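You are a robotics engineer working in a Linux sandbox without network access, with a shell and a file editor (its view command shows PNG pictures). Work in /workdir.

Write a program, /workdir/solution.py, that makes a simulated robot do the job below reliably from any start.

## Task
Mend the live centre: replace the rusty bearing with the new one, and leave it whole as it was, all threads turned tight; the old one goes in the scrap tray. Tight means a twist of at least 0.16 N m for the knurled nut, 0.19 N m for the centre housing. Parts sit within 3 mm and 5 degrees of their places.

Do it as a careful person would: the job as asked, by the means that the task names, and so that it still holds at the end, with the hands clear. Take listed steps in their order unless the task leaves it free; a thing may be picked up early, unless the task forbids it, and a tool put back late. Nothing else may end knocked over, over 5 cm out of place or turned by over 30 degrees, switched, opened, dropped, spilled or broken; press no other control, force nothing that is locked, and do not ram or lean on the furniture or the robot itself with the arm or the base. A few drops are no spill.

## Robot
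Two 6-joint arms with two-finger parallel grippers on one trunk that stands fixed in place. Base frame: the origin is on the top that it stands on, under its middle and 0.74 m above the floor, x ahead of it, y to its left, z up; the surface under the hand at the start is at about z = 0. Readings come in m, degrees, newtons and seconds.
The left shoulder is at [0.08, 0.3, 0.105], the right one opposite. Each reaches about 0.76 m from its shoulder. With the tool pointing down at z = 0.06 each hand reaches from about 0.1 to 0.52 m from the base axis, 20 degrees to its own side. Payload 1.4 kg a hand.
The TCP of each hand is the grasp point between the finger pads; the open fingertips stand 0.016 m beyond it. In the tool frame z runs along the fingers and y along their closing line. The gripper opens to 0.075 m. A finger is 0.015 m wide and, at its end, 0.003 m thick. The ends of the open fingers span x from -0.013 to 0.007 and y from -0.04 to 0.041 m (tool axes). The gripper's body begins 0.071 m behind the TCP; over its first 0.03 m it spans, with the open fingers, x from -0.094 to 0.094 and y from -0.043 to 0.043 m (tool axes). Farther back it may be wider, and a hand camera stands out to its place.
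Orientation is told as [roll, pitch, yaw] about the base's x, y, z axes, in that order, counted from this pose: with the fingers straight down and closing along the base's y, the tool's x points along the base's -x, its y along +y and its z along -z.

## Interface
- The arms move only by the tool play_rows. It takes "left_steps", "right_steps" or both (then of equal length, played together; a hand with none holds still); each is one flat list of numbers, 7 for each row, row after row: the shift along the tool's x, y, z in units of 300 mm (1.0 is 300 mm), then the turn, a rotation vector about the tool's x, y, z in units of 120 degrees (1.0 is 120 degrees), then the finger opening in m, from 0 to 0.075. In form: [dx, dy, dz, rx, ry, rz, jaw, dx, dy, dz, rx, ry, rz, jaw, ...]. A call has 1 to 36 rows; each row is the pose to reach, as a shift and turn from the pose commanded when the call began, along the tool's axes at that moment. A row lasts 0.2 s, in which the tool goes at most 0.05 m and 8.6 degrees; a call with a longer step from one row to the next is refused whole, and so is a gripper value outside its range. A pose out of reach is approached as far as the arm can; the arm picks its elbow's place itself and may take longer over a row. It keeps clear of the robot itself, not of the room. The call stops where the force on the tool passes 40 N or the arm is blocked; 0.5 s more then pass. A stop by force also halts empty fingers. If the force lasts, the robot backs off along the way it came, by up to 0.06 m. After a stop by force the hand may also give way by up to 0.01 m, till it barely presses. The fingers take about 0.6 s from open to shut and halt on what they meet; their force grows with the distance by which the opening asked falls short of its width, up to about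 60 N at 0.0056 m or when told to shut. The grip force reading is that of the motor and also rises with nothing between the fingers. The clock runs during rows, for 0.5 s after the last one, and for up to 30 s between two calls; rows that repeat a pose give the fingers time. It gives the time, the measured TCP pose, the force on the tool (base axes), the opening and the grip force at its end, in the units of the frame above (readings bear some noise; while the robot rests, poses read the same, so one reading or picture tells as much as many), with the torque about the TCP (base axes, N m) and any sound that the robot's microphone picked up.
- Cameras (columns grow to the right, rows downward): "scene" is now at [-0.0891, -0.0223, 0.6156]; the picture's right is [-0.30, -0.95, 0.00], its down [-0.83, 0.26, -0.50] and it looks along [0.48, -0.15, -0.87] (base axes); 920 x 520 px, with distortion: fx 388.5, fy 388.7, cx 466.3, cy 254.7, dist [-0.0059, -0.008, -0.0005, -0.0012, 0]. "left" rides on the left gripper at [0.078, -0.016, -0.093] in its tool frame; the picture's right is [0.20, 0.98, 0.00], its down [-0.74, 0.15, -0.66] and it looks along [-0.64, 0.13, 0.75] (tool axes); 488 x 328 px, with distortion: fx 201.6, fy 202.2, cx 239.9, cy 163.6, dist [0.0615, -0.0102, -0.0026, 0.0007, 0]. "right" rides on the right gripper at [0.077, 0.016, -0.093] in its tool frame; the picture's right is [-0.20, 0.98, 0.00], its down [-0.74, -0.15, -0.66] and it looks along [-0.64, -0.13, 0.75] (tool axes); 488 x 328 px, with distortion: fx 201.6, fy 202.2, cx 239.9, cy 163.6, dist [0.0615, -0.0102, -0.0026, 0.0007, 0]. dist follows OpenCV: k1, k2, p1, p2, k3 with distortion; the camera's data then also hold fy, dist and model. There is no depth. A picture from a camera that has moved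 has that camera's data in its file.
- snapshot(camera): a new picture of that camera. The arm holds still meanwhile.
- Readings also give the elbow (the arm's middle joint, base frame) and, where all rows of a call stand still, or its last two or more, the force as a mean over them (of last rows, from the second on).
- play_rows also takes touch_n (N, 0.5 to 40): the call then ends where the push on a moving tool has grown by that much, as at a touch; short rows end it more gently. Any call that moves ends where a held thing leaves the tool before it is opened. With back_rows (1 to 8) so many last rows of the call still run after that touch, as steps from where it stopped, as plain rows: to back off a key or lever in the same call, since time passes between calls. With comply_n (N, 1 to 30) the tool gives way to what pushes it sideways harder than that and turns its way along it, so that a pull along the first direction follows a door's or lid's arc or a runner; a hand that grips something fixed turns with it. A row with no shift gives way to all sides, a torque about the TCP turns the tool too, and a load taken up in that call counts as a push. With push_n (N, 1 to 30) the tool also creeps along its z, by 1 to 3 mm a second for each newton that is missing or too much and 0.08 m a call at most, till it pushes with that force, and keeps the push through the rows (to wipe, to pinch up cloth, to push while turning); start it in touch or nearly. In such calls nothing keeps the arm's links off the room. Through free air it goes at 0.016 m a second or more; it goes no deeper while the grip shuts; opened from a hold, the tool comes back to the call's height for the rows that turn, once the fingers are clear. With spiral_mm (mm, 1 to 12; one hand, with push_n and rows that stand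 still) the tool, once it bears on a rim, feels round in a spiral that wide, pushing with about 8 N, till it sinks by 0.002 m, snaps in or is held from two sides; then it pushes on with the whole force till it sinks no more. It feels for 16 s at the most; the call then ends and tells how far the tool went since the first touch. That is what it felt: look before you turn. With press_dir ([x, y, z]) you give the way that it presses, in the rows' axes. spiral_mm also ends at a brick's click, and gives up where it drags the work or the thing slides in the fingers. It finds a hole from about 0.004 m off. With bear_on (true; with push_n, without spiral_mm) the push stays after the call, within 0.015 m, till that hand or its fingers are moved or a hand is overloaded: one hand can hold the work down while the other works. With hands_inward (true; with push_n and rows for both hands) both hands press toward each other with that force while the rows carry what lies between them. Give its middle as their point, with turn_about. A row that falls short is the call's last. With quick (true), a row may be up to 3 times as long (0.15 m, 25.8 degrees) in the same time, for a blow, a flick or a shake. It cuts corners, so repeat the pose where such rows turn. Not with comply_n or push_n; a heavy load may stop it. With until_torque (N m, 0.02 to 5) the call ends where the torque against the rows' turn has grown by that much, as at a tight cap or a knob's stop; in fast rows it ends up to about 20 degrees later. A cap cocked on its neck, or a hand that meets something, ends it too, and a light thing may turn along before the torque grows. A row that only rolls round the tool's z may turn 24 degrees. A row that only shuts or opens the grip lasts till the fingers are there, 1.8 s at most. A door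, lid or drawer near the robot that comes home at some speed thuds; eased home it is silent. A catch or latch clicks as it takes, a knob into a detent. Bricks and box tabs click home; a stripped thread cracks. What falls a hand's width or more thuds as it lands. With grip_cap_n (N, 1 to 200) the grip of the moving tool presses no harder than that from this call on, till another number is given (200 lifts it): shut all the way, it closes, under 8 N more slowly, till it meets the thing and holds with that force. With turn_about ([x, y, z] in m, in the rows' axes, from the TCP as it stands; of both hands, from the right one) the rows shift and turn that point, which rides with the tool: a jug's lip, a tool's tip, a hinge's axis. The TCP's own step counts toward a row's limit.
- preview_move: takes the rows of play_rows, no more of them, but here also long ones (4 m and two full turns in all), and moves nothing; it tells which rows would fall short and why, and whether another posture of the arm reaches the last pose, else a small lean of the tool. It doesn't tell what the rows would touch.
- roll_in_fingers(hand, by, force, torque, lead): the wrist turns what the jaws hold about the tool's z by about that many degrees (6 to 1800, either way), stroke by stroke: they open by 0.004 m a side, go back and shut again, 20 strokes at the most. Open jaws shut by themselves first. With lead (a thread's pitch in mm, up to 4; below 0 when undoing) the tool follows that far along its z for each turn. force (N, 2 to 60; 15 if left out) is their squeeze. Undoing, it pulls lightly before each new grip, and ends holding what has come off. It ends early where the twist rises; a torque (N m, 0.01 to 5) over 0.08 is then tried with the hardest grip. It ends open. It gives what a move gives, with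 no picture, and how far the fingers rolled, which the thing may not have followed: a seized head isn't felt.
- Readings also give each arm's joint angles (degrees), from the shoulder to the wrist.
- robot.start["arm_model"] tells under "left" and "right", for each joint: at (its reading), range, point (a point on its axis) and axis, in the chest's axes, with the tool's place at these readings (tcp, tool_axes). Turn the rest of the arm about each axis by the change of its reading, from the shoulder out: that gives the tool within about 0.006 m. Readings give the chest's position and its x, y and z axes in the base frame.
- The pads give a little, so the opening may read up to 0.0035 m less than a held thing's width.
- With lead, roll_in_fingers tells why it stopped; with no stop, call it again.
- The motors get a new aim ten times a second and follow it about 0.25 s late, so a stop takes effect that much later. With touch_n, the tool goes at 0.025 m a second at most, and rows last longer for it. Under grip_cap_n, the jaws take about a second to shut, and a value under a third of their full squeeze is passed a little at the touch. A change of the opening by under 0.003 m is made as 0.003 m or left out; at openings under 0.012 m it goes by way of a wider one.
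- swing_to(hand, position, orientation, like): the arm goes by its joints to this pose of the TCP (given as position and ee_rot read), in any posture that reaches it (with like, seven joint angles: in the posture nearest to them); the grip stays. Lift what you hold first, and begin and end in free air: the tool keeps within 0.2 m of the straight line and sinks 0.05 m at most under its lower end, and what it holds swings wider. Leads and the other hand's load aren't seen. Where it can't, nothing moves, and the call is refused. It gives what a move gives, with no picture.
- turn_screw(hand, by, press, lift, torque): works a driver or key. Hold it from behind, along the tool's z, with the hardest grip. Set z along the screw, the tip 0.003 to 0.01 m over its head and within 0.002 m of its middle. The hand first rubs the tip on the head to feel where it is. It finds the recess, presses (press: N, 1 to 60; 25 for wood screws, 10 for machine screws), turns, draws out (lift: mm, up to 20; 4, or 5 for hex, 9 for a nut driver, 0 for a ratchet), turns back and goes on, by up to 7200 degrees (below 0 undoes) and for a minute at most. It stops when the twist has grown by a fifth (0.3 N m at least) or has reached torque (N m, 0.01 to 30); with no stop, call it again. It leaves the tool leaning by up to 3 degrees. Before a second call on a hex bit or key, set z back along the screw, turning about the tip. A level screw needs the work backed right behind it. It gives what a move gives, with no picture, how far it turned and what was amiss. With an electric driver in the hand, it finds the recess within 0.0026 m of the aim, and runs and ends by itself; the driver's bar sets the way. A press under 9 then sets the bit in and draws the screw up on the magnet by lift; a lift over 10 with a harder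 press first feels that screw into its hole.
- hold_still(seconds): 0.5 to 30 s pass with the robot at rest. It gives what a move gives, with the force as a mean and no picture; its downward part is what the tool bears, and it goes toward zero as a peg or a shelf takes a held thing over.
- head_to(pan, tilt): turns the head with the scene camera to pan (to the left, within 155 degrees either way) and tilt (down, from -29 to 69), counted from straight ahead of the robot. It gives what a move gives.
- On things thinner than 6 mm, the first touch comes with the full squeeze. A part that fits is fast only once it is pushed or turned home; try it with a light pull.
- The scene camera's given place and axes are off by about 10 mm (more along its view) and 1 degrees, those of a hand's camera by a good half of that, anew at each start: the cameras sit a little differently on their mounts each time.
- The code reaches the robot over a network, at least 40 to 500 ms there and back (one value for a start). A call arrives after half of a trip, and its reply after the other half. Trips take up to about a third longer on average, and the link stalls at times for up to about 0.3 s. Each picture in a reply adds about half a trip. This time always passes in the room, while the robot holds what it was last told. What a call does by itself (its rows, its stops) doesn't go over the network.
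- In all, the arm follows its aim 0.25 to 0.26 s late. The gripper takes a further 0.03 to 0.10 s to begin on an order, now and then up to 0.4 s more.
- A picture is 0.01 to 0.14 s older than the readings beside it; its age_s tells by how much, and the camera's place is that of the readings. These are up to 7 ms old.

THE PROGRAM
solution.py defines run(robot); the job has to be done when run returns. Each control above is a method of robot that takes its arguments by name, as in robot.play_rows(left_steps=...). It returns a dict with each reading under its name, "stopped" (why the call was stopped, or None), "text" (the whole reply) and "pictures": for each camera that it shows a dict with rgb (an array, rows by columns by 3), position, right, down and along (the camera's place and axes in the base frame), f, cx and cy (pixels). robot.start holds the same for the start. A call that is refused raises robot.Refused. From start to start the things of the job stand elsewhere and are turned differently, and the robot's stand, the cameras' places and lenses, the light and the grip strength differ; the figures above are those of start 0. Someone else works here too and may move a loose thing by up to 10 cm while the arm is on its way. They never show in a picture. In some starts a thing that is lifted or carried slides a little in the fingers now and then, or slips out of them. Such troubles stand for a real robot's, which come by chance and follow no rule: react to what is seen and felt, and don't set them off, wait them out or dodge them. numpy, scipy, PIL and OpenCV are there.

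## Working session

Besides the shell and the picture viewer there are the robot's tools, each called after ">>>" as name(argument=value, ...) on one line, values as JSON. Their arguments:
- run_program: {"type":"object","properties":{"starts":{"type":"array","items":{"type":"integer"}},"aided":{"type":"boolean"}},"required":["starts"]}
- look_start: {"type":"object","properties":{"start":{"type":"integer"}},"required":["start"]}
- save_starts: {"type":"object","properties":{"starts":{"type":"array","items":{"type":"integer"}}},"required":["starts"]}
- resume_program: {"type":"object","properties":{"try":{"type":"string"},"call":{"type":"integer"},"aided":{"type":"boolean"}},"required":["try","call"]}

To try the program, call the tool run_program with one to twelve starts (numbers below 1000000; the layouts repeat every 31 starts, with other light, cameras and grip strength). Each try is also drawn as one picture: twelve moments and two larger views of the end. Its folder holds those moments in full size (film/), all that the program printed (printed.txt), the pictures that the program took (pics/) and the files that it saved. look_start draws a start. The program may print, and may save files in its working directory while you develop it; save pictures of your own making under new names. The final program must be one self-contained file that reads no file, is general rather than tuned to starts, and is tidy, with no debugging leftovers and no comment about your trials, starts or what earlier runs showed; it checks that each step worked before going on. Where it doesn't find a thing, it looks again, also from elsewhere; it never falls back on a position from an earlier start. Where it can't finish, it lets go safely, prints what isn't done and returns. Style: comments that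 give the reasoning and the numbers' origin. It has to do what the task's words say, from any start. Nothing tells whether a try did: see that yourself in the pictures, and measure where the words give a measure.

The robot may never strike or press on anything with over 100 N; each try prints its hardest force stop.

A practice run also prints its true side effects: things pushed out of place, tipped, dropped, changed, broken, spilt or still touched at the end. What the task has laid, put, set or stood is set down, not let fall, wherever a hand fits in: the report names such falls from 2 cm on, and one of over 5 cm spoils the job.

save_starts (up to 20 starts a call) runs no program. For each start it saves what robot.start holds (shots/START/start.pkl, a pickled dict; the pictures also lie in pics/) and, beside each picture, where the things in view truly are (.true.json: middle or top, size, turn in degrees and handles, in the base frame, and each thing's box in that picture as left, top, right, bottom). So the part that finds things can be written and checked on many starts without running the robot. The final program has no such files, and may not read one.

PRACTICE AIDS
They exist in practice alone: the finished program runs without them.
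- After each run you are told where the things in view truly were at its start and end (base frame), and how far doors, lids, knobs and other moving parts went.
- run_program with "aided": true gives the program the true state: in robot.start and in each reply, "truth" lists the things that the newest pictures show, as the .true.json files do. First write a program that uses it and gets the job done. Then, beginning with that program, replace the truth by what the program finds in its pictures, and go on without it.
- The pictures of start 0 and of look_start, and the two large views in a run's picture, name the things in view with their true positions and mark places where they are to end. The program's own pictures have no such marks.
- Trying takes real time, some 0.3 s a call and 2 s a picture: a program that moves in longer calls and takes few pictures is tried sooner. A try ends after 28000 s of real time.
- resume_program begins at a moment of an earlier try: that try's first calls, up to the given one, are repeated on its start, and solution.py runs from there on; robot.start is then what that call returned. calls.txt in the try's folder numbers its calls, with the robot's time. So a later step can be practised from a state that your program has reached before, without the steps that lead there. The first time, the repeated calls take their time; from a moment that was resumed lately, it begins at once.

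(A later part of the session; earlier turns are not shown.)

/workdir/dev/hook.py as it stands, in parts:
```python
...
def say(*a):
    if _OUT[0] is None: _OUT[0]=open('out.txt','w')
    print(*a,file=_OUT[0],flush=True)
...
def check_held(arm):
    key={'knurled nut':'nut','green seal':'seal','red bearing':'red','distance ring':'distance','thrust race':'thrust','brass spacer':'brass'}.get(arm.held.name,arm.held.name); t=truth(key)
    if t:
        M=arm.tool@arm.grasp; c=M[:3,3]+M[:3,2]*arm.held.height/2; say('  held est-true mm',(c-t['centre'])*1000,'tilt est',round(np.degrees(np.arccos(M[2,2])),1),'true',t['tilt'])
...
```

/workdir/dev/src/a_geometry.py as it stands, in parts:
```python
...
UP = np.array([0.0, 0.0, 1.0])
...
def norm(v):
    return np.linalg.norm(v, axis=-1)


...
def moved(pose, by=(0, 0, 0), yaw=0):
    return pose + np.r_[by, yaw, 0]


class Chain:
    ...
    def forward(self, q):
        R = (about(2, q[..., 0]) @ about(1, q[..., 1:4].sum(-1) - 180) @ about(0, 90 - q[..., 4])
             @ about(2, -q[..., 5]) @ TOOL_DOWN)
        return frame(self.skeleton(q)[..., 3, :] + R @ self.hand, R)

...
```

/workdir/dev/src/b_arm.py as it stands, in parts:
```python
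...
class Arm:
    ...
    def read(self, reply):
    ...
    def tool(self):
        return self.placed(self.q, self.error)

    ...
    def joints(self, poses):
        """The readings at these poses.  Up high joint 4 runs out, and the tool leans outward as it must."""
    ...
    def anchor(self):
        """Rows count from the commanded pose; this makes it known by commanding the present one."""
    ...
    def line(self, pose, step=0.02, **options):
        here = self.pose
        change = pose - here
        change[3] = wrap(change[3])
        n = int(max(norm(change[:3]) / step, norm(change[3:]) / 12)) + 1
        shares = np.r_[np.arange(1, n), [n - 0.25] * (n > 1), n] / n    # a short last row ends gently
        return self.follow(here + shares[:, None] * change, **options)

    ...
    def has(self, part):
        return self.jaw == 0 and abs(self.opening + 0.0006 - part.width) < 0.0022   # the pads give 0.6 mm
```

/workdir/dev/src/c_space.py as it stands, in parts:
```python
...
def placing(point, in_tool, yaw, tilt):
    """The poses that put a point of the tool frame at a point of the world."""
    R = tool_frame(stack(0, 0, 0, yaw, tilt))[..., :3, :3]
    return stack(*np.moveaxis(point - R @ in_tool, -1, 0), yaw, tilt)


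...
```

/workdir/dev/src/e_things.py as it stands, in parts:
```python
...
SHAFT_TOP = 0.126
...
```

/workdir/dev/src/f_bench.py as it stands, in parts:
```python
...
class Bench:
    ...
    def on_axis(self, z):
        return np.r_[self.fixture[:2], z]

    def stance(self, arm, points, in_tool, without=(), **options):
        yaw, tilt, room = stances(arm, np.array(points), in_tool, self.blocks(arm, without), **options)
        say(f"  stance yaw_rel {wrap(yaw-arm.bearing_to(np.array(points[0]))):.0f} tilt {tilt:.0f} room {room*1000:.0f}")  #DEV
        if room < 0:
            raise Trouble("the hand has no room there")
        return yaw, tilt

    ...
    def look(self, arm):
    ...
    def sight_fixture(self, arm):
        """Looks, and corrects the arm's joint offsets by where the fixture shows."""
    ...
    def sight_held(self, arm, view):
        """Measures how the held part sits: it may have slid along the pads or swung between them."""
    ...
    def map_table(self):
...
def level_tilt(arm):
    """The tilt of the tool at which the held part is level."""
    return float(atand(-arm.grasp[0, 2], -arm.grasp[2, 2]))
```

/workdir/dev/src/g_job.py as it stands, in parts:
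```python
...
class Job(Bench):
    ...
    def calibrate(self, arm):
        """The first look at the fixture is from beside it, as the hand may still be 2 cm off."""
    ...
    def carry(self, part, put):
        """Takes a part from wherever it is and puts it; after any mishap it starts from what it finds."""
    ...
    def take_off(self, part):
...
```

```bash
cd /workdir && cat dev/src/d_vision.py dev/hook.py dev/build.py dev/ed.py dev/dry.py dev/logs.py dev/viz.py
```

```text
from c_space import *


# ---------------------------------------------------------------- seeing

# What an outline point expects: any change, a darker or a lighter inside, bare table outside,
# or the thing's own hue inside.
ANY, DARK, LIGHT, TABLE, HUE = 0, 1, -1, 2, 3
# A tint is the log of a colour over the table's, as lightness, red against blue, and green.
# Taken so, it is the same under every light and colour cast.
TINT_AXES = np.array([[1 / 3, 1 / 3, 1 / 3], [1, 0, -1], [-0.5, 1, -0.5]], np.float32)


def likeness(tints, tint, slack):
    return np.exp(-0.5 * (((tints - np.float32(tint)) / np.float32(slack)) ** 2).sum(-1))


class View:
    """A picture with the frame of its camera."""

    def __init__(self, picture):
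        axes, _, turn = np.linalg.svd(np.array([picture[k] for k in ("right", "down", "along")], float).T)
        self.frame = frame(np.array(picture["position"], float), axes @ turn)
        self.focal = np.array([picture["f"], picture.get("fy", picture["f"])])
        self.centre = np.array([picture["cx"], picture["cy"]])
        self.lens = picture.get("dist", [0] * 5)
        self.rgb = cv2.GaussianBlur(picture["rgb"].astype(np.float32), (0, 0), 0.6)
        self.tints = np.log(cv2.GaussianBlur(self.rgb, (0, 0), 0.6) + 8) @ TINT_AXES.T
        self.layers = np.dstack([self.tints, np.zeros_like(self.tints[..., 0])])    # fourth: is it table?
        self.open = np.ones(self.rgb.shape[:2], np.float32)                         # 0 behind the hand

    def pixels(self, points):
        """Where points of the camera's frame show."""
        depth = np.maximum(points[..., 2], 1e-3)
        x, y = points[..., 0] / depth, points[..., 1] / depth
        k1, k2, p1, p2, k3 = self.lens
        r = np.minimum(x * x + y * y, 3)
        gain = 1 + r * (k1 + r * (k2 + r * k3))
        return stack(x * gain + 2 * p1 * x * y + p2 * (r + 2 * x * x),
                     y * gain + 2 * p2 * x * y + p1 * (r + 2 * y * y)) * self.focal + self.centre

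    def project(self, points):
        return self.pixels(apply(inverse(self.frame), points))

    def sample(self, image, pixels):
        flat = pixels.reshape(-1, 2).astype(np.float32)
        rows = np.resize(flat, (len(flat) // 1000 + 1, 1000, 2))    # remap wants a picture's shape
        values = cv2.remap(image, rows, None, cv2.INTER_LINEAR, borderMode=cv2.BORDER_CONSTANT)
        return values.reshape(-1, *image.shape[2:])[:len(flat)].reshape(pixels.shape[:-1] + image.shape[2:])

    def shows(self, pixels):
        return self.sample(cv2.erode(self.open, np.ones((5, 5)), borderValue=0), pixels) > 0.5

    def hide(self, points):
        """Marks the hull of these points of the camera's frame as hidden."""
        cv2.fillConvexPoly(self.open, cv2.convexHull(self.pixels(points).clip(-4e3, 4e3).astype(np.int32)), 0)

    def learn_table(self, points, usual=None):
        """Takes the table's colour from points of which most lie on it; too few leave the usual one."""
        pixels = self.project(points)
        pixels = pixels[self.shows(pixels)][:150]
        self.table = np.median(self.sample(self.tints, pixels), 0) if len(pixels) > 15 or usual is None else usual
        self.layers[..., :3] = self.tints - self.table
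        self.layers[..., 3] = likeness(self.layers[..., :3], (-0.15, -0.01, 0), (0.55, 0.10, 0.055))

    def outline(self, placed, edges):
        """The pixels of outline points and their outward normals in the picture."""
        at, along, out = (self.pixels(apply(placed, edges[:, :3] + 1e-4 * step))
                          for step in (0, edges[:, 3:6], edges[:, 6:9]))
        normal = (along - at)[..., ::-1] * [1, -1]
        normal *= (np.sign(((out - at) * normal).sum(-1)) / (norm(normal) + 1e-12))[..., None]
        return at, normal

    def nearest_edges(self, at, normal, kind, hue, reach):
        """How many pixels along each normal the best edge lies, and how strong it is."""
        t = np.arange(-reach - 1, reach + 1.01, 0.5)
        line, beside = at[:, None] + normal[:, None] * t[:, None], (normal[:, ::-1] * [1, -1])[:, None]
        profile = sum(self.sample(self.rgb, line + k * beside) for k in (-1, 0, 1)) / 3
        slope, t, kind = profile[:, 2:] - profile[:, :-2], t[2:-2], kind[:, None]
        rise = np.select([np.abs(kind) == 1, kind == HUE], [kind * slope.mean(-1), -slope @ (hue @ TINT_AXES)], np.sqrt((slope ** 2).mean(-1)))
        before, peak, after = rise[:, :-2], rise[:, 1:-1], rise[:, 2:]
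        merit = np.sqrt(np.maximum(peak, 0)) * np.exp(-(t / reach) ** 2) * (peak >= before) * (peak > after)
        best = np.arange(len(at)), merit.argmax(1)
        shift = t[best[1]] + 0.25 * (before - after)[best] / np.minimum((before - 2 * peak + after)[best], -1e-6)
        found = (merit[best] > 0) & (peak[best] > 2.5)                  # grain stays below 2.5 grey levels
        return np.where(found, shift, 0), np.where(found, peak[best], 0)


def straight(a, b, out, n, kind, margin=0.08):
    """Outline points, as rows of place, direction, outward direction and kind."""
    a, b = np.array(a, float), np.array(b, float)
    return np.c_[a + (b - a) * np.linspace(margin, 1 - margin, n)[:, None], np.tile([*(b - a) / norm(b - a), *out, kind], (n, 1))]


def circle(radius, z, n, first=0, last=None):
    angles = np.linspace(first, first + 360 - 360 / n if last is None else last, n)
    return stack(radius * cosd(angles), radius * sind(angles), z)


def arc(radius, z, first, last, n, kind, out=(1, 0)):
    radial = circle(1, 0, n, first, last)
    return np.c_[radial * radius + z * UP, np.cross(UP, radial), radial * out[0] + UP * out[1], np.full(n, kind)]


def flanks(eye, radius, bottom, top, n, kind):
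    angle = np.degrees(np.arccos(radius / max(norm(eye[:2]), radius)))
    return np.vstack([straight(e * radius + UP * bottom, e * radius + UP * top, e, n, kind)
                      for e in circle(1, 0, 2, -angle, angle)])


def box_outline(eye, half, top, bottom, n, kind):
    """Against its ground a box shows the lower edges of its near sides and the upper of the others."""
    sides = []
    for k, out in enumerate(circle(1, 0, 4)):
        middle = out * half[k % 2] + UP * (bottom if eye @ out > half[k % 2] else top)
        along = np.cross(UP, out) * half[1 - k % 2]
        sides.append(straight(middle - along, middle + along, out, n, kind))
    return np.vstack(sides)


def unhidden(edges, eye, blocks):
    rays = edges[:, None, :3] + (eye - edges[:, None, :3]) * np.linspace(0.02, 0.6, 30)[:, None]
    return edges[distances(rays, blocks).min((1, 2)) > 0]


@dataclass
class Shape:
    """How a thing looks: its outline as seen from an eye point, and spots of a known tint."""
    outline: callable
    spots: np.ndarray = None
    tint: tuple = (0, 0, 0)
    slack: tuple = (0.5, 0.3, 0.15)
    round: bool = False

    @property
    def hue(self):
        return np.r_[0, self.tint[1:]] / max(norm(self.tint[1:]), 1e-6)

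    def facing(self, placed):
        """A round thing's frame is turned so that its x points to the camera."""
        if not self.round:
            return placed
        eye = -(placed[..., None, :3, 3] @ placed[..., :3, :3])[..., 0, :]
        return placed @ frame(np.zeros(3), about(2, atand(eye[..., 1], eye[..., 0])))


@dataclass
class Match:
    values: np.ndarray
    doubt: np.ndarray
    outline: float                          # the share of the outline that lies on an edge
    contrast: float                         # 1 if all of it parts the colours that it should
    colour: float                           # 1 if all spots have the right tint

    def __str__(self):  #DEV
        return f"[{self.merit:.2f}: o{self.outline:.2f} c{self.contrast:.2f} t{self.colour:.2f}] {np.round(self.values, 4).tolist()}"  #DEV
  #DEV
    @property
    def merit(self):
        return min(self.outline, 1.5 * self.contrast, 2 * self.colour)


def colour_score(view, shape, placed):
    if shape.spots is None:
        return np.ones(placed.shape[:-2])
    pixels = view.pixels(apply(placed, shape.spots))
    shown = view.shows(pixels)
    like = likeness(view.sample(view.layers, pixels)[..., :3], shape.tint, shape.slack)
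    return (like * shown).sum(-1) / np.maximum(shown.sum(-1), len(shape.spots) / 2)


def contrast_score(view, shape, edges, placed, gap):
    at, normal = view.outline(placed, edges)
    step = view.sample(view.layers, at + gap * normal) - view.sample(view.layers, at - gap * normal)
    kind, shown = edges[:, 9], view.shows(at)
    score = np.select([kind == TABLE, kind == ANY, kind == HUE],
                      [step[..., 3] / 0.8, norm(step[..., :3]) / 0.5, -step[..., :3] @ shape.hue / (0.55 * norm(shape.tint[1:]) + 1e-6)],
                      kind * step[..., 0] / 0.5)
    return (score.clip(-1, 1) * shown).sum(-1) / np.maximum(shown.sum(-1), len(edges) / 2)


def match(view, shape, place, guess, doubt, gap=3.0, tries=600):
    """Fits a shape to the picture; place(values) gives its frames in the camera's.

    A random search within the doubt (a covariance, or deviations) finds it to a pixel or two;
    least squares on the nearest edges, weighed against the guess, then settles it.
    """
    doubt = np.diag(np.square(doubt)) if np.ndim(doubt) == 1 else doubt
    values, trust, root = np.array(guess, float), np.linalg.inv(doubt), np.linalg.cholesky(doubt)

    def edges_at(values):
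        return shape.outline(inverse(shape.facing(place(values)))[:3, 3])

    for scale, share in ((1.3, 1), (0.5, 0.8), (0.2, 0.6)):
        some = values + scale * RANDOM.normal(size=(int(tries * share ** 2), len(values))) @ root.T
        some[0] = values
        placed = shape.facing(place(some))
        score = contrast_score(view, shape, edges_at(values), placed, max(gap * share, 1.3)) + 0.5 * colour_score(view, shape, placed)
        values = some[np.argmax(score - 0.006 * ((some - guess) @ trust * (some - guess)).sum(1))]
    for reach in (gap + 0.5, gap, 2, 1.5, 1.5):
        edges = edges_at(values)
        at, normal = view.outline(shape.facing(place(values)), edges)
        shown = view.shows(at)
        shift, strength = view.nearest_edges(at, normal, edges[:, 9], shape.hue, reach)
        # Neighbours err alike, so an outline counts as 40 points good to half a pixel.
        weight = shown * np.minimum(strength / 10, 1) / (1 + (shift / (0.25 * reach + 0.1)) ** 2) * 40 / len(edges) / 0.25
        steps = 1e-3 * np.sqrt(np.diag(doubt))
        shifted = view.pixels(apply(shape.facing(place(values + np.diag(steps))), edges[:, :3]))
        slopes = ((shifted - at) * normal).sum(-1) / steps[:, None]
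        after = np.linalg.inv(slopes * weight @ slopes.T + trust)
        values = values + after @ (slopes * weight @ shift - trust @ (values - guess))
    placed, on_edge = shape.facing(place(values)), (np.abs(shift) < 0.8) & (strength > 0) & shown
    view.drawn = getattr(view, "drawn", []) + [(at[shown], on_edge[shown])]  #DEV
    return Match(values, after, on_edge.sum() / max(shown.sum(), len(edges) / 2),
                 float(contrast_score(view, shape, edges, placed, gap)), float(colour_score(view, shape, placed)))


def standing(view):
    """place() for things that stand upright at [x, y, z, yaw]."""
    return lambda v: inverse(view.frame) @ frame(v[..., :3], about(2, v[..., 3]))


def sweep(view, shape, places, doubt, gap=2.0, keep=3):
    """The best match among many [x, y, z, yaw]; they are sifted by colour, then by outline."""
    place, edges = standing(view), shape.outline(np.array([0.2 * shape.round, 0, 0.5]))
    ground = edges[edges[:, 9] == TABLE][::3]
    ground = ground[:, :3] + (0.006 + 1.5 * doubt[0]) * ground[:, 6:9] if len(ground) else shape.spots * [2.3, 2.3, 0]

    def sift(some):
        placed = shape.facing(place(some))
        return colour_score(view, shape, placed) * view.sample(view.layers[..., 3], view.pixels(apply(placed, ground))).mean(-1)

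    colour = np.concatenate([sift(some) for some in np.array_split(places, len(places) // 20000 + 1)])
    order = np.argsort(-colour)[:2000]
    places = places[order]
    score = contrast_score(view, shape, edges, shape.facing(place(places)), gap + 0.5) + colour[order]
    matches = []
    for _ in range(keep):
        best = places[np.argmax(score)]
        matches.append(match(view, shape, place, best, doubt, gap, tries=300))
        score[norm(places[:, :2] - best[:2]) < 0.02] = -9
    return max(matches, key=lambda m: m.outline + m.contrast + 2 * m.colour)
# ---- development harness
import pickle as _pk, time as _time, traceback as _tb, copy as _copy
np.set_printoptions(precision=2,suppress=True,linewidth=220)
_OUT=[None]; _LAST={'clock':0,'n':0,'truth':None,'pic':0}
def say(*a):
    if _OUT[0] is None: _OUT[0]=open('out.txt','w')
    print(*a,file=_OUT[0],flush=True)
_print=print
def print(*a,**k):
    _print(*a,**k)
    if 'file' not in k: say('PRINT',*a)
def _pack(r):
    r=dict(r); r['pictures']={k:{**v,'rgb':cv2.imencode('.png',v['rgb'])[1]} for k,v in (r.get('pictures') or {}).items()}; return r
def _unpack(r):
    r=dict(r); r['pictures']={k:{**v,'rgb':cv2.imdecode(v['rgb'],-1)} for k,v in r['pictures'].items()}; return r
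def truth(name):
    for t in _LAST['truth'] or []:
        if name in t['name']: return t
_VIEWS=[]
def keep_view(v,name):
    flush_views(); _VIEWS.append((v,f"v{_LAST['n']:03d}_{name}.jpg"))
def flush_views():
    import os,sys; sys.path.insert(0,'/workdir/dev'); import viz
    os.makedirs('views',exist_ok=True)
    while _VIEWS:
        v,n=_VIEWS.pop(); viz.save(viz.draw(v,2),'views/'+n)
def tint_of(view,shape,placed):
    px=view.pixels(apply(shape.facing(placed),shape.spots)); ok=view.shows(px)
    return 'tint '+str(np.median(view.sample(view.layers,px)[ok],0)[:3]) if ok.any() else ''
def check_held(arm):
    key={'knurled nut':'nut','green seal':'seal','red bearing':'red','distance ring':'distance','thrust race':'thrust','brass spacer':'brass'}.get(arm.held.name,arm.held.name); t=truth(key)
    if t:
        M=arm.tool@arm.grasp; c=M[:3,3]+M[:3,2]*arm.held.height/2; say('  held est-true mm',(c-t['centre'])*1000,'tilt est',round(np.degrees(np.arccos(M[2,2])),1),'true',t['tilt'])
class Logged:
    def __init__(s,robot,write=True):
        s.robot=robot; s.start=robot.start; s.Refused=robot.Refused; s.f=open('log.pkl','wb') if write else None; s.keep('start',{},robot.start); s.seen={}
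    def keep(s,name,kw,r):
        if s.f: _pk.dump((name,kw,_pack(r)),s.f); s.f.flush()
        if r.get('truth'): _LAST['truth']=r['truth']
    def __getattr__(s,name):
        def call(**kw):
            try: r=getattr(s.robot,name)(**kw)
            except s.Refused as e:
                say('   REFUSED',name,str(e)[:300])
                if s.f: _pk.dump((name,kw,{'refused':str(e),'pictures':{}}),s.f)
                raise
            s.keep(name,kw,r); _LAST['n']+=1; _LAST['clock']=r.get('clock',_LAST['clock'])
            extra=[l for l in r['text'].split('\n') if l and not l.startswith(('left_','right_','clock','chest','head pan','truth','right joints allow','left joints allow','stops so far'))]
            side='left' if 'left_steps' in kw or kw.get('hand')=='left' else 'right'
            if name=='snapshot': say(f"    #{_LAST['n']} snapshot {kw['camera']}")
            elif side+'_position' in r: say(f"    #{_LAST['n']} t={r['clock']} {name[:5]} {side[0]} n={len(kw.get(side+'_steps',[]))//7} p={(np.array(r[side+'_position'])*1000).round(1).tolist()} e={r[side+'_ee_rot']} F={r[side+'_contact_force']} Tz={r[side+'_ft_torque'][2]} o={r[side+'_opening']} g={r[side+'_grip_force']}",extra or '')
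            for t in r.get('truth') or []:
                if 'centre' in t:
                    v=(t['centre'],t.get('tilt')); o=s.seen.get(t['name'])
                    if o is None or np.abs(np.subtract(o[0],v[0])).max()>0.0011 or abs((o[1] or 0)-(v[1] or 0))>1:
                        s.seen[t['name']]=v; say(f"        T {t['name']} {t['centre']} tilt {t.get('tilt')} z {t.get('foot_top_z')}")
            return r
        return call
_run=run
def run(robot):
    t=_time.time(); c=_time.process_time()
    try: _run(Logged(robot))
    except Exception: say(_tb.format_exc()); raise
    finally: flush_views(); say('END sim',_LAST['clock'],'calls',_LAST['n'],'real',round(_time.time()-t),'cpu',round(_time.process_time()-c))
"""build.py final | dev [extra.py]: joins dev/src/*.py into solution.py"""
import sys,glob,re
mode=sys.argv[1]; out=''
for f in sorted(glob.glob('/workdir/dev/src/[a-z]_*.py')):
    s=open(f).read(); s=re.sub(r'^from [a-z]_\w+ import \*\n','',s,flags=re.M)
    if mode=='final': s=re.sub(r'^.*#DEV\n','',s,flags=re.M)
    out+=s
if mode!='final':
    for f in sys.argv[2:]: out+='\n\n'+open(f).read()
    out+='\n\n'+open('/workdir/dev/hook.py').read()
open('/workdir/solution.py','w').write(out); compile(out,'solution.py','exec'); print(len(out.splitlines()),'lines')
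def sub(f,a,b):
    p='/workdir/dev/src/'+f; s=open(p).read(); assert s.count(a)==1,(f,a,s.count(a)); open(p,'w').write(s.replace(a,b))
def between(f,a,b,new):
    p='/workdir/dev/src/'+f; s=open(p).read(); assert s.count(a)==1,(f,a,s.count(a)); i=s.index(a); j=s.index(b,i) if b else len(s); open(p,'w').write(s[:i]+new+s[j:])
"""Kinematic dry run of the whole job: python3 dev/dry.py [-v] starts..."""
import sys,glob,pickle,json,time,builtins,traceback; sys.path[:0]=['/workdir/dev','/workdir/dev/src']
from logs import load
V='-v' in sys.argv; 
builtins.say=(lambda *a:print(*a)) if V else (lambda *a:None); builtins.keep_view=lambda *a:None; builtins.tint_of=lambda *a:''; builtins.check_held=lambda a:None
import g_job,b_arm
from g_job import *
np.set_printoptions(precision=3,suppress=True,linewidth=200)
class Robot:
    class Refused(Exception): pass
    def __init__(s,k):
        d=sorted(glob.glob(f'/workdir/runs/017_start{k}')+glob.glob(f'/workdir/runs/019_start{k}')+glob.glob(f'/workdir/runs/020_start{k}')+glob.glob(f'/workdir/runs/02[3-9]_start{k}'))
        for x in d[::-1]:
            L=load(x); P=[l[2] for l in L if l[0]=='snapshot' and 'scene' in l[2]['pictures']]
            if P: break
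        s.start=L[0][2]; s.pic=P[0]; s.k=k
    def head_to(s,**k): pass
    def snapshot(s,**k): return s.pic
class FV:
    layers=np.ones((2,2,4))
    def project(s,p): return p
    def sample(s,im,p): return np.ones(len(p))
J=[None]; S={}
def follow(arm,poses,jaw=None,rest=0,load=None,**o):
    job=J[0]; poses=np.array(poses); q=arm.joints(poses); n=len(q)
    dense=np.vstack([np.linspace(a,b,5)[1:] for a,b in zip([arm.q,*q],q)])
    near=[p for p in job.parts if p.spot is not None and norm(poses[:,:2]-p.spot[:2]).min()<0.01]
    w=near+(['shaft'] if norm(poses[:,:2]-job.fixture[:2]).max()<0.04 else [])+(['tray'] if job.tray is not None and norm(poses[:,:2]-job.tray[:2]).max()<0.03 else [])
    bl=job.blocks(arm,w); c,r=body(arm,dense); D=distances(c,bl)-r[:,None]; k=np.unravel_index(D.argmin(),D.shape)
    sc=self_clearance(arm,dense).min(); lim=np.minimum(dense-arm.chain.limits[0],arm.chain.limits[1]-dense).min(0)
    who=[f.name for f in traceback.extract_stack() if f.filename.endswith(('g_job.py','f_bench.py'))][2:] or ['stow']
    S['rows']+=n+rest+4; S['calls']+=1
    if D.min()<0.006 or sc<0.001 or lim.min()<1.5: S['warn'].append(f"{S['step']} {'/'.join(who)} room {D.min()*1000:.0f} (start {D[0].min()*1000:.0f}) ball {k[1]} block {k[2]} self {sc*1000:.0f} lim j{lim.argmin()+1} {lim.min():.1f}")
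    if job.housing.spot is not None and job.housing not in w: S['hous']=min(S['hous'],(distances(c,job.housing.blocks(job.housing.spot))-r[:,None]).min())
    arm.q=q[-1]; arm.aim=arm.q; arm.way=np.zeros(6); arm.miss=np.zeros(6)
    if jaw is not None: arm.jaw=float(np.ravel(jaw)[-1])
    if load is not None: arm.load=load
    return True
Arm.follow=follow; Arm.has=lambda s,p:s.jaw==0
def touch(s,pose,beyond=0): s.line(pose,step=0.008,rest=1); return 0.0
Arm.touch_down=touch
class Dry(Job):
    def look(s,arm): S['looks']+=1; return FV()
    def sight_fixture(s,arm): arm.calibrated=True; return s.look(arm)
    def sight_held(s,*a): return True
    def sight_mounted(s,part,view,z): return z
    def sight_loose(s,arm,part): s.look(arm); return True
    def spy_tray(s,view): return True if isinstance(view,FV) else Job.spy_tray(s,view)
    def map_table(s):
        Job.map_table(s)
        if s.robot.k==0: s.tray=np.array([0.15,-0.49,0,92])
    def start_thread(s,*a): return True
    def stroke(s,part,first,last,*a):
        s.arm.twist=0.4 if last<first and part.turned+(last-first)/360<0 else 0.05
        return Job.stroke(s,part,first,last,*a)
    def swing(s,part):
        r=Job.swing(s,part); S['swing'][part.name[:3]]=tuple(map(int,r)); return r
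    def carry(s,part,put):
        S['step']=f'{part.name}:{put.__name__}'; return Job.carry(s,part,put)
    def recover(s): raise RuntimeError('recover')
    def set_down(s,arm,part,spot,*a):
        S['spots'].append((part.name[:3],arm.side[0],*(spot[:2]*1000).round().astype(int).tolist())); Job.set_down(s,arm,part,spot,*a)
if __name__=='__main__':
  for k in [int(a) for a in sys.argv[1:] if a!='-v'] or range(31):
    S.update(rows=0,calls=0,looks=0,warn=[],step='',swing={},hous=9,spots=[]); t=time.time()
    job=J[0]=Dry(Robot(k)); g_job.print=(lambda *a: print('   ',*a) if 'is tight' not in a[0] else None)
    try: job.mend(); res='ok'
    except Exception as e: res=f"FAIL {S['step']} {e} "+' '.join(f'{f.name}:{f.lineno}' for f in traceback.extract_tb((e.__context__ or e).__traceback__))
    print(k,job.arm and job.arm.side,res,f"t~{S['rows']*0.2:.0f} calls {S['calls']} looks {S['looks']} cpu {time.time()-t:.0f} swing {S['swing']} hous {S['hous']*1000:.0f} {[x for x in S['spots'] if x[0] in('cen','new','rus')]}")
    if V: print(S['spots'])
    for w in S['warn'][:(99 if V else 4)]: print('      ',w)
import pickle,cv2,glob
def load(d):
    f=open(d.rstrip('/')+'/log.pkl','rb'); L=[]
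    while True:
        try: n,kw,r=pickle.load(f)
        except Exception: return L
        r['pictures']={k:{**v,'rgb':cv2.imdecode(v['rgb'],-1)} for k,v in r['pictures'].items()}; L.append((n,kw,r))
import cv2, numpy as np
def draw(v,k=1,crop=None,only=None):
    im=cv2.resize(v.rgb.clip(0,255).astype(np.uint8),None,fx=k,fy=k,interpolation=cv2.INTER_CUBIC)
    D=getattr(v,'drawn',[]); D=D if only is None else [D[i] for i in only]
    for at,ok in D:
        for a,o in zip(np.round(((at+0.5)*k-0.5)*16).astype(np.int32),ok): cv2.circle(im,(int(a[0]),int(a[1])),int(16*max(0.8,k/3)),(0,255,0) if o else (255,0,255),-1,cv2.LINE_AA,4)
    return im if crop is None else im[int(crop[1]*k):int(crop[3]*k),int(crop[0]*k):int(crop[2]*k)]
def grid(ims,cols):
    h=max(i.shape[0] for i in ims); w=max(i.shape[1] for i in ims); W=np.zeros((h*((len(ims)+cols-1)//cols),w*cols,3),np.uint8)
    for k,i in enumerate(ims): W[(k//cols)*h:(k//cols)*h+i.shape[0],(k%cols)*w:(k%cols)*w+i.shape[1]]=i
    return W
def save(im,p='/tmp/a.png'): cv2.imwrite(p,im[:,:,::-1])
```

```bash
cd /workdir && ls runs | tail -30; ls runs/026_start14; nproc; free -g; cat runs/026_start14/out.txt | cut -c1-200 | head -150
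```

```text
020_start26
020_start27
020_start28
020_start29
020_start30
021_start24
022_start24
023_start18
023_start2
024_start0
024_start1
024_start12
024_start14
024_start17
024_start19
024_start22
024_start27
024_start3
024_start30
024_start5
024_start9
025_start1
025_start22
026_start1
026_start14
026_start15
026_start25
026_start4
026_start9
027_start4
calls.txt
film
film.png
log.pkl
out.txt
pics
printed.txt
solution.py
views
2
               total        used        free      shared  buff/cache   available
Mem:               3           0           3           0           0           3
Swap:              0           0           0
  fingers left [0.93: o0.93 c0.94 t1.00] [0.0048, -0.0043, -0.0053, -0.0012, 0.0041, -0.0004]
  fingers right [0.97: o0.97 c0.96 t1.00] [-0.0053, 0.0008, 0.0064, -0.0001, 0.0012, -0.0007]
  feet [1.00: o1.00 c0.99 t1.00] [-0.0016, 0.0046, 0.0062, -0.0043, 0.0015, -0.0064]
  fixture [1.00: o1.00 c0.99 t0.97] [0.1907, 0.0899, -0.0006, -0.2089] 
  leaflet [1.00: o1.00 c0.96 t0.85] [0.4248, 0.1977, 0.0032, -70.5857]
    #1 t=1.9 swing l n=0 p=[300.4, 241.6, 124.7] e=[-1.2, -0.2, -0.2] F=[0.4, -0.4, 0.0] Tz=0.04 o=0.075 g=0.0 
        T new bearing [0.081, 0.091, 0.006] tilt 0 z [0.0, 0.011]
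        T centre housing [0.19, 0.09, 0.124] tilt 0 z [0.046, 0.202]
        T leaflet [0.444, 0.205, 0.133] tilt 0 z [0.0, 0.265]
        T scrap tray [0.2, -0.24, 0.013] tilt 0 z [0.0, 0.025]
    #2 t=4.5 play_ l n=9 p=[270.1, 249.3, 412.7] e=[0.5, -65.9, -14.8] F=[-0.6, -2.2, -0.9] Tz=0.07 o=0.04 g=0.1 
    #3 t=5.3 swing r n=0 p=[400.8, -291.1, 122.0] e=[1.3, 0.2, -0.4] F=[0.4, 0.0, -0.2] Tz=0.03 o=0.075 g=0.0 
    #4 t=7.8 play_ r n=9 p=[273.0, -295.2, 411.1] e=[-0.9, -65.6, 1.7] F=[-0.3, 1.3, -1.8] Tz=-0.07 o=0.04 g=0.0 
    #5 t=9.2 head_ r n=0 p=[273.0, -295.2, 411.3] e=[-0.9, -65.7, 1.8] F=[-0.6, 0.9, -1.9] Tz=-0.05 o=0.04 g=0.2 
    #6 snapshot scene
  feet [1.00: o1.00 c0.99 t1.00] [-0.0001, 0.004, 0.0061, -0.0048, -0.0006, -0.0057]
  fixture [1.00: o1.00 c0.98 t0.93] [0.1905, 0.0897, -0.0005, -0.2909] 
  leaflet [1.00: o1.00 c0.97 t0.88] [0.425, 0.1979, 0.0025, -70.6025]
  tray [1.00: o1.00 c0.93 t0.85] [0.2015, -0.2407, -0.0053, 91.891]
  spy new bearing [1.00: o1.00 c0.94 t0.96] [0.0817, 0.0905, 0.0002, -0.0] tint [ 0.02 -0.77 -0.12]
  stance yaw_rel 0 tilt 10 room 31
    #7 t=12.9 play_ l n=8 p=[138.8, 169.9, 169.9] e=[-1.3, -9.5, -57.6] F=[1.2, 0.1, 1.3] Tz=-0.02 o=0.04 g=0.1 
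    #8 snapshot left
  fixture [0.96: o0.96 c1.00 t0.88]  [-0.07  0.63  0.45  1.91  0.15 -4.1  10.01  4.77  4.39 -0.32 -0.64] shift [-0.41 11.17  3.16  3.92 -2.33]
=== centre housing: park
  stance yaw_rel 0 tilt 35 room 68
    #9 t=15.3 play_ l n=5 p=[190.6, 76.2, 235.3] e=[0.3, -17.5, -62.1] F=[-0.7, 2.5, -2.8] Tz=0.04 o=0.0599 g=0.1 
  swing (np.int64(245), np.int64(-120), np.int64(125), 0)
    #10 t=17.0 play_ l n=6 p=[189.2, 79.0, 154.3] e=[-0.7, -2.1, -62.1] F=[-0.5, -0.2, 1.4] Tz=0.02 o=0.0599 g=0.0 
    #11 snapshot left
  fixture [1.00: o1.00 c1.00 t0.77]  [-0.16  0.68  0.48  1.17  0.1  -3.91  9.1   7.29  2.33 -0.22 -0.69] shift [ 0.45 -0.4  -3.23 -0.29  0.61]
  mounted centre housing [0.71: o0.71 c0.79 t0.85] [0.1906, 0.0905, 0.0471, 0.0] tint [-0.95 -0.12 -0.03]
  swing (np.int64(245), np.int64(-120), np.int64(125), 0)
    #12 t=18.0 play_ l n=1 p=[189.5, 79.7, 157.0] e=[-0.5, -1.9, -62.0] F=[-1.5, 3.3, -2.1] Tz=0.01 o=0.0599 g=0.1 
    #13 t=19.3 play_ l n=3 p=[188.7, 79.1, 157.3] e=[-0.3, -1.8, -61.8] F=[-1.1, 2.3, -1.6] Tz=-0.03 o=0.0381 g=0.0 
    #14 t=24.3 play_ l n=21 p=[184.8, 79.7, 162.2] e=[-1.8, 0.6, 62.1] F=[0.2, -1.8, 0.5] Tz=-0.09 o=0.0227 g=52.1 
  stroke turned 0.67 twist 0.09 lag [-0.19 -1.05  1.01  1.02 -0.37 -1.66]
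    #15 t=30.7 play_ l n=27 p=[184.8, 80.0, 163.9] e=[-1.9, 0.5, 62.0] F=[0.6, -2.2, 1.2] Tz=-0.06 o=0.023 g=51.8 
        T centre housing [0.19, 0.09, 0.126] tilt 0 z [0.048, 0.204]
  stroke turned 1.33 twist 0.06 lag [-0.12 -1.01  1.04  0.91 -0.25 -1.69]
    #16 t=37.0 play_ l n=27 p=[185.3, 80.7, 164.5] e=[-1.8, 0.6, 61.8] F=[0.9, -1.0, 1.2] Tz=-0.09 o=0.0227 g=52.0 
  stroke turned 2.00 twist 0.09 lag [-0.48 -1.    0.97  1.   -0.42 -2.2 ]
    #17 t=43.4 play_ l n=27 p=[184.8, 80.2, 165.2] e=[-1.7, 0.6, 62.0] F=[1.3, -4.0, 0.9] Tz=-0.05 o=0.023 g=52.0 
        T centre housing [0.19, 0.09, 0.128] tilt 0 z [0.05, 0.206]
  stroke turned 2.67 twist 0.05 lag [-0.3  -1.07  0.99  0.96 -0.44 -1.86]
    #18 t=49.8 play_ l n=27 p=[184.8, 80.8, 166.0] e=[-1.8, 0.6, 62.7] F=[2.1, -1.9, 1.1] Tz=-0.05 o=0.0227 g=52.1 
  stroke turned 3.33 twist 0.05 lag [-0.29 -0.81  0.78  1.   -0.41 -1.21]
    #19 t=56.1 play_ l n=27 p=[184.7, 80.4, 166.7] e=[-1.7, 1.0, 62.5] F=[1.1, -1.7, 1.6] Tz=-0.07 o=0.023 g=51.6 
  stroke turned 4.00 twist 0.07 lag [-0.51 -0.83  0.89  0.99 -0.77 -1.52]
    #20 t=57.5 play_ l n=3 p=[184.8, 80.6, 164.9] e=[-0.9, 0.9, 62.6] F=[-1.7, 1.6, -2.6] Tz=0.03 o=0.042 g=0.2 
    #21 t=60.5 play_ l n=12 p=[189.8, 80.9, 162.7] e=[-0.5, -1.4, -58.7] F=[-1.3, 2.7, -2.3] Tz=0.01 o=0.042 g=0.1 
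    #22 t=62.4 play_ l n=6 p=[189.2, 81.0, 175.5] e=[2.5, -36.7, -62.7] F=[0.9, -1.4, 1.7] Tz=-0.01 o=0.0501 g=0.1 
    #23 t=63.6 play_ l n=3 p=[188.9, 79.2, 172.1] e=[2.0, -36.2, -62.1] F=[0.5, -0.5, 2.0] Tz=-0.05 o=0.0501 g=0.0 
    #24 t=64.7 play_ l n=3 p=[188.8, 79.8, 175.1] e=[2.3, -37.1, -62.4] F=[1.0, -1.1, 2.0] Tz=0.03 o=0.0501 g=0.0 
    #25 t=65.9 play_ l n=3 p=[190.2, 79.4, 171.9] e=[2.3, -36.6, -62.8] F=[-1.2, 0.3, 2.0] Tz=0.03 o=0.0501 g=0.1 
    #26 t=67.3 play_ l n=3 p=[190.4, 79.4, 171.6] e=[2.5, -36.5, -62.8] F=[-0.7, 0.5, 2.9] Tz=0.0 o=0.0224 g=51.8 
    #27 t=69.0 play_ l n=6 p=[191.1, 76.3, 185.3] e=[1.7, -37.4, -47.1] F=[1.5, 2.8, -8.9] Tz=-0.01 o=0.0224 g=52.0 
        T centre housing [0.19, 0.087, 0.141] tilt 1 z [0.063, 0.22]
    #28 t=71.0 play_ l n=7 p=[193.3, 76.0, 264.0] e=[1.4, -38.0, -46.7] F=[-1.3, 1.7, -10.6] Tz=0.05 o=0.0224 g=52.3 
        T centre housing [0.191, 0.085, 0.221] tilt 1 z [0.142, 0.299]
=== centre housing: park
  housing spot [0.22 0.44 0.  ] 0.04866320530490771 0.07
  stance yaw_rel 25 tilt 35 room 37
    #29 t=75.9 play_ l n=19 p=[220.3, 431.4, 152.5] e=[1.5, -37.5, 59.7] F=[1.9, 1.0, -3.7] Tz=-0.04 o=0.0224 g=52.2 
        T centre housing [0.224, 0.427, 0.109] tilt 1 z [0.031, 0.188]
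    #30 snapshot left
  held centre housing [0.92: o0.92 c0.86 t0.84] [0.0005, 0.0002, 0.0031, 0.0021, -0.0218, 0.0] tint [-1.02 -0.12 -0.03]
  grasp [65.19  0.21 94.08] level at 33.6
  held est-true mm [1.43 7.28 4.7 ] tilt est 2.3 true 1
    #31 t=77.4 play_ l n=4 p=[221.7, 436.1, 127.8] e=[2.6, -35.8, 60.0] F=[0.6, -1.4, -4.4] Tz=0.06 o=0.0224 g=51.8 
        T centre housing [0.224, 0.431, 0.085] tilt 1 z [0.007, 0.164]
    #32 t=78.8 play_ l n=4 p=[219.5, 435.3, 121.1] e=[1.8, -37.1, 60.3] F=[0.2, -4.1, 1.9] Tz=0.14 o=0.0224 g=52.2 
        T centre housing [0.223, 0.43, 0.078] tilt 0 z [0.0, 0.156]
  touch: over 3.5 depth 5 side [-1.02  0.9 ]
    #33 t=80.1 play_ l n=3 p=[219.6, 433.8, 119.1] e=[2.2, -36.5, 59.8] F=[-2.1, 0.0, -2.2] Tz=-0.06 o=0.0574 g=0.0 
    #34 t=81.7 play_ l n=5 p=[220.4, 433.5, 190.3] e=[2.0, -36.6, 60.0] F=[-2.0, 0.6, -2.1] Tz=-0.08 o=0.0574 g=0.0 
=== knurled nut: park
  stance yaw_rel 0 tilt 0 room 80
    #35 t=84.8 play_ l n=12 p=[186.1, 81.4, 163.1] e=[-0.1, -2.1, -62.2] F=[1.0, -1.0, 0.9] Tz=0.1 o=0.0504 g=0.0 
  swing (np.int64(245), np.int64(-120), np.int64(125), 0)
    #36 t=86.2 play_ l n=4 p=[189.5, 78.6, 134.3] e=[-0.1, -2.2, -62.4] F=[0.1, -0.4, 2.1] Tz=0.02 o=0.0504 g=0.0 
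    #37 snapshot left
        T brass sleeve [0.19, 0.09, 0.07] tilt 0 z [0.063, 0.077]
        T thrust race [0.19, 0.09, 0.083] tilt 0 z [0.077, 0.089]
        T red bearing [0.19, 0.09, 0.102] tilt 0 z [0.097, 0.106]
        T green seal [0.19, 0.09, 0.11] tilt 0 z [0.106, 0.114]
        T knurled nut [0.19, 0.09, 0.121] tilt 0 z [0.115, 0.127]
        T rusty bearing [0.19, 0.09, 0.058] tilt 0 z [0.052, 0.063]
  fixture [1.00: o1.00 c1.00 t0.81]  [-0.22  0.63  0.4   1.18  0.09 -3.89  8.85  7.43  2.02 -0.21 -0.7 ] shift [-0.34 -0.21  0.19 -0.08  0.12]
  mounted knurled nut [0.85: o0.85 c0.96 t0.95] [0.1918, 0.0892, 0.1147, 0.0] tint [-1.1  -0.37 -0.09]
  swing (np.int64(245), np.int64(-120), np.int64(125), 0)
    #38 t=87.1 play_ l n=1 p=[189.4, 79.3, 133.5] e=[-0.2, -1.8, -62.7] F=[-1.2, 2.5, -2.5] Tz=0.02 o=0.0504 g=0.1 
    #39 t=88.5 play_ l n=3 p=[189.6, 79.3, 133.6] e=[-0.1, -1.8, -62.8] F=[-1.5, 1.6, -0.4] Tz=0.02 o=0.0454 g=0.1 
    #40 t=93.4 play_ l n=21 p=[184.8, 79.8, 136.0] e=[-1.8, 0.4, 61.7] F=[-0.4, -0.4, 0.5] Tz=-0.07 o=0.0286 g=51.9 
  stroke turned 0.67 twist 0.07 lag [-0.06 -0.73  0.96  1.06 -0.16 -1.86]
    #41 t=99.8 play_ l n=27 p=[184.7, 79.4, 137.2] e=[-1.9, 0.8, 61.7] F=[-0.7, -1.3, 1.0] Tz=-0.08 o=0.0283 g=51.7 
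        T knurled nut [0.19, 0.09, 0.123] tilt 0 z [0.117, 0.129]
  stroke turned 1.33 twist 0.08 lag [-0.23 -0.59  0.76  1.3  -0.48 -2.03]
    #42 t=106.2 play_ l n=27 p=[184.4, 78.9, 137.5] e=[-1.5, 0.8, 61.9] F=[0.0, -0.9, 0.5] Tz=-0.08 o=0.0283 g=52.2 
  stroke turned 2.00 twist 0.08 lag [-0.16 -0.9   0.91  1.14 -0.6  -1.75]
    #43 t=112.5 play_ l n=27 p=[184.2, 78.8, 138.5] e=[-1.4, 0.8, 61.9] F=[0.4, -1.7, 1.8] Tz=-0.06 o=0.0283 g=52.2 
        T knurled nut [0.19, 0.09, 0.125] tilt 0 z [0.119, 0.131]
  stroke turned 2.67 twist 0.06 lag [-0.15 -1.04  1.02  1.01 -0.67 -1.74]
    #44 t=118.9 play_ l n=27 p=[184.7, 80.1, 139.7] e=[-1.6, 0.4, 61.9] F=[0.5, -1.3, 1.3] Tz=-0.04 o=0.0283 g=51.4 
  stroke turned 3.33 twist 0.04 lag [-0.13 -0.85  0.95  0.96 -0.2  -1.73]
    #45 t=125.3 play_ l n=27 p=[184.7, 79.5, 141.0] e=[-1.9, 0.7, 61.8] F=[-1.1, -2.0, 0.3] Tz=-0.06 o=0.0286 g=51.4 
        T knurled nut [0.19, 0.09, 0.127] tilt 0 z [0.121, 0.133]
  stroke turned 4.00 twist 0.06 lag [-0.15 -0.62  0.78  1.3  -0.38 -1.84]
    #46 t=131.7 play_ l n=27 p=[184.5, 79.1, 141.9] e=[-1.6, 0.7, 62.0] F=[-0.6, -2.0, 0.7] Tz=-0.05 o=0.0288 g=51.5 
  stroke turned 4.67 twist 0.05 lag [-0.13 -0.85  0.96  1.1  -0.49 -1.62]
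    #47 t=138.0 play_ l n=27 p=[184.4, 79.0, 142.8] e=[-1.7, 0.8, 61.7] F=[-0.4, -1.3, 1.4] Tz=-0.06 o=0.0288 g=51.9 
        T knurled nut [0.19, 0.09, 0.129] tilt 0 z [0.123, 0.135]
  stroke turned 5.33 twist 0.06 lag [-0.19 -0.76  0.84  1.25 -0.57 -1.93]
    #48 t=144.2 play_ l n=27 p=[184.5, 79.1, 143.3] e=[-1.8, 0.6, 61.7] F=[-0.1, -0.6, 0.3] Tz=-0.07 o=0.0286 g=51.8 
  stroke turned 6.00 twist 0.07 lag [-0.02 -0.79  0.78  1.3  -0.35 -1.82]
    #49 t=150.6 play_ l n=27 p=[185.0, 79.4, 143.6] e=[-1.4, 0.7, 62.1] F=[0.1, -2.2, 1.4] Tz=-0.02 o=0.0283 g=52.2 
  stroke turned 6.67 twist 0.02 lag [-0.32 -1.02  1.03  1.02 -0.58 -1.66]
    #50 t=151.9 play_ l n=3 p=[184.7, 79.6, 143.1] e=[-1.1, 0.7, 62.5] F=[0.5, 0.6, 1.2] Tz=0.01 o=0.0493 g=0.0 
    #51 t=154.9 play_ l n=12 p=[188.7, 80.8, 141.7] e=[-0.4, -1.5, -58.5] F=[-1.4, 2.8, -2.0] Tz=0.01 o=0.0493 g=0.0 
    #52 t=156.1 play_ l n=3 p=[189.5, 79.3, 141.5] e=[-0.3, -1.8, -61.8] F=[-0.1, 2.3, -1.5] Tz=0.03 o=0.0493 g=0.0 
    #53 snapshot left
  fixture [1.00: o1.00 c1.00 t0.81]  [-0.1   0.63  0.43  1.23  0.03 -4.13  9.    7.6   1.8  -0.2  -0.71] shift [ 0.4   0.7  -0.3   0.37 -0.08]
  mounted knurled nut [0.82: o0.82 c0.95 t0.94] [0.1917, 0.0895, 0.1239, -0.0] tint [-1.14 -0.37 -0.08]
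    #54 t=157.4 play_ l n=3 p=[188.5, 79.2, 142.5] e=[-0.3, -1.7, -62.4] F=[-0.5, 2.2, -1.4] Tz=0.03 o=0.0493 g=0.1 
    #55 t=158.6 play_ l n=3 p=[190.5, 78.9, 142.1] e=[-0.3, -2.0, -62.0] F=[-0.7, 2.4, -0.3] Tz=-0.04 o=0.0493 g=0.1 
    #56 t=159.7 play_ l n=3 p=[188.8, 79.1, 142.4] e=[-0.3, -1.7, -62.2] F=[-0.7, 2.2, -1.5] Tz=-0.05 o=0.0493 g=0.1 
    #57 t=161.9 play_ l n=3 p=[189.3, 79.2, 142.5] e=[-0.2, -1.7, -62.0] F=[-0.7, 2.2, 0.7] Tz=0.02 o=0.0286 g=16.8 
    #58 t=163.5 play_ l n=5 p=[188.5, 79.0, 149.4] e=[-0.5, -1.6, -47.7] F=[-0.6, -1.2, -2.2] Tz=-0.03 o=0.0286 g=16.8 
        T knurled nut [0.188, 0.088, 0.136] tilt 0 z [0.13, 0.142]
    #59 t=164.2 play_ l n=1 p=[188.6, 78.3, 156.2] e=[-0.6, -2.0, -47.4] F=[-0.8, 0.0, -2.5] Tz=-0.01 o=0.0286 g=16.3 
        T knurled nut [0.188, 0.087, 0.143] tilt 0 z [0.137, 0.149]
=== knurled nut: park
  stance yaw_rel 0 tilt -0 room 32
    #60 t=166.6 play_ l n=8 p=[192.0, -43.3, 47.8] e=[-0.5, -2.0, -70.4] F=[1.2, -0.6, 1.7] Tz=0.03 o=0.0286 g=17.0 
        T knurled nut [0.194, -0.03, 0.035] tilt 0 z [0.029, 0.041]
    #61 snapshot left
  held knurled nut [1.00: o1.00 c0.95 t0.83] [-0.0003, 0.0004, -0.0009, -0.0003, 0.0234, 0.0] tint [-1.35 -0.36 -0.09]
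  grasp [-1.18  0.4  20.1 ] level at 1.3
  held est-true mm [-0.34 -1.83 -1.48] tilt est 1.1 true 0
  bare 0.73485583
    #62 t=168.8 play_ l n=7 p=[192.4, -42.2, 18.6] e=[-0.2, -2.0, -71.3] F=[0.3, 0.7, 4.9] Tz=0.02 o=0.0286 g=17.3 
        T knurled nut [0.194, -0.029, 0.006] tilt 0 z [0.0, 0.012]
  touch: over -1.6 depth 5 side [0.35 0.99]
    #63 t=170.3 play_ l n=3 p=[193.1, -42.2, 18.3] e=[-0.4, -2.1, -71.2] F=[1.7, -1.1, 5.3] Tz=0.06 o=0.0437 g=0.1 
    #64 t=171.4 play_ l n=3 p=[194.4, -40.9, 48.9] e=[-0.4, -1.4, -71.1] F=[0.1, 0.6, -2.4] Tz=0.07 o=0.0437 g=0.0 
=== green seal: park
  stance yaw_rel 0 tilt 0 room 72
    #65 t=173.6 play_ l n=6 p=[191.2, 77.8, 157.4] e=[-0.2, -2.1, -62.3] F=[0.9, 0.7, 1.0] Tz=-0.06 o=0.0498 g=0.0 
    #66 t=174.9 play_ l n=4 p=[188.5, 79.4, 120.9] e=[-0.4, -1.4, -62.0] F=[1.9, -2.3, 1.1] Tz=-0.01 o=0.0498 g=0.1 
    #67 snapshot left
```

```bash
cd /workdir && cat > dev/x8.py <<'EOF'
def feel(arm, push, width, rows=1):
    ends = arm.chain.forward(arm.joints(np.array([arm.pose, moved(arm.pose, -0.02*UP)])))
    down = arm.chain.forward(arm.aim)[:3,:3].T @ (ends[1,:3,3]-ends[0,:3,3])
    reply = arm.robot.play_rows(**{arm.side+'_steps': ([0]*6+[float(arm.jaw)])*rows}, push_n=push, spiral_mm=width, press_dir=(down/norm(down)).tolist())
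    arm.read(reply)
    say('  FEEL bottom at', ((arm.tool@arm.grasp)[:3,3]-np.r_[JOB.fixture[:2],0])*1000, reply['stopped'])
    arm.anchor()
def tests(job, part, offs, push=4, width=4):
    global JOB; JOB=job
    arm=job.arm; top=SHAFT_TOP+0.001
    tilt = level_tilt(arm) if abs(level_tilt(arm)) > 2 else 0
    yaw, tilt = job.stance(arm, [job.on_axis(part.seat), job.on_axis(top + 0.008)], arm.grasp[:3, 3], ["shaft"], tilts=(tilt,), give=4)
    for o in offs:
        say('--- TEST',part.name,o)
        at=lambda z: placing(job.on_axis(z)+np.r_[o,0]/1000, arm.grasp[:3,3], yaw, tilt)
        arm.line(at(top+0.010),rest=1); arm.line(at(top+0.003),rest=2)
        job.look(arm); check_held(arm)
        feel(arm,push,width)
        job.look(arm); check_held(arm)
        if not arm.has(part): say('LOST'); return
        here=arm.pose
        arm.line(moved(here,0.009*UP,yaw=15 if part.turns else 0),step=0.003,rest=1)
        arm.line(moved(at(top+0.012),yaw=15 if part.turns else 0),step=0.015,rest=1)
def run(robot):
    job=Job(robot); job.map_table(); job.calibrate(job.arm); arm=job.arm
    job.take_off(job.housing); job.sight_held(arm,job.look(arm))
    tests(job,job.housing,[(0,0),(5,0),(-4,4)],4,6)
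    job.carry(job.housing,job.park)
    job.take_off(job.nut); job.sight_held(arm,job.sight_fixture(arm))
    tests(job,job.nut,[(0,0),(3,0),(0,3),(-3,-1),(1,-4)])
    job.carry(job.nut,job.park)
    job.take_off(job.rings[0]); job.sight_held(arm,job.sight_fixture(arm))
    tests(job,job.rings[0],[(0,0),(4,0),(0,4),(-4,-1),(1,-5)])
EOF
python3 dev/build.py dev dev/x8.py
```

```text
1685 lines
```

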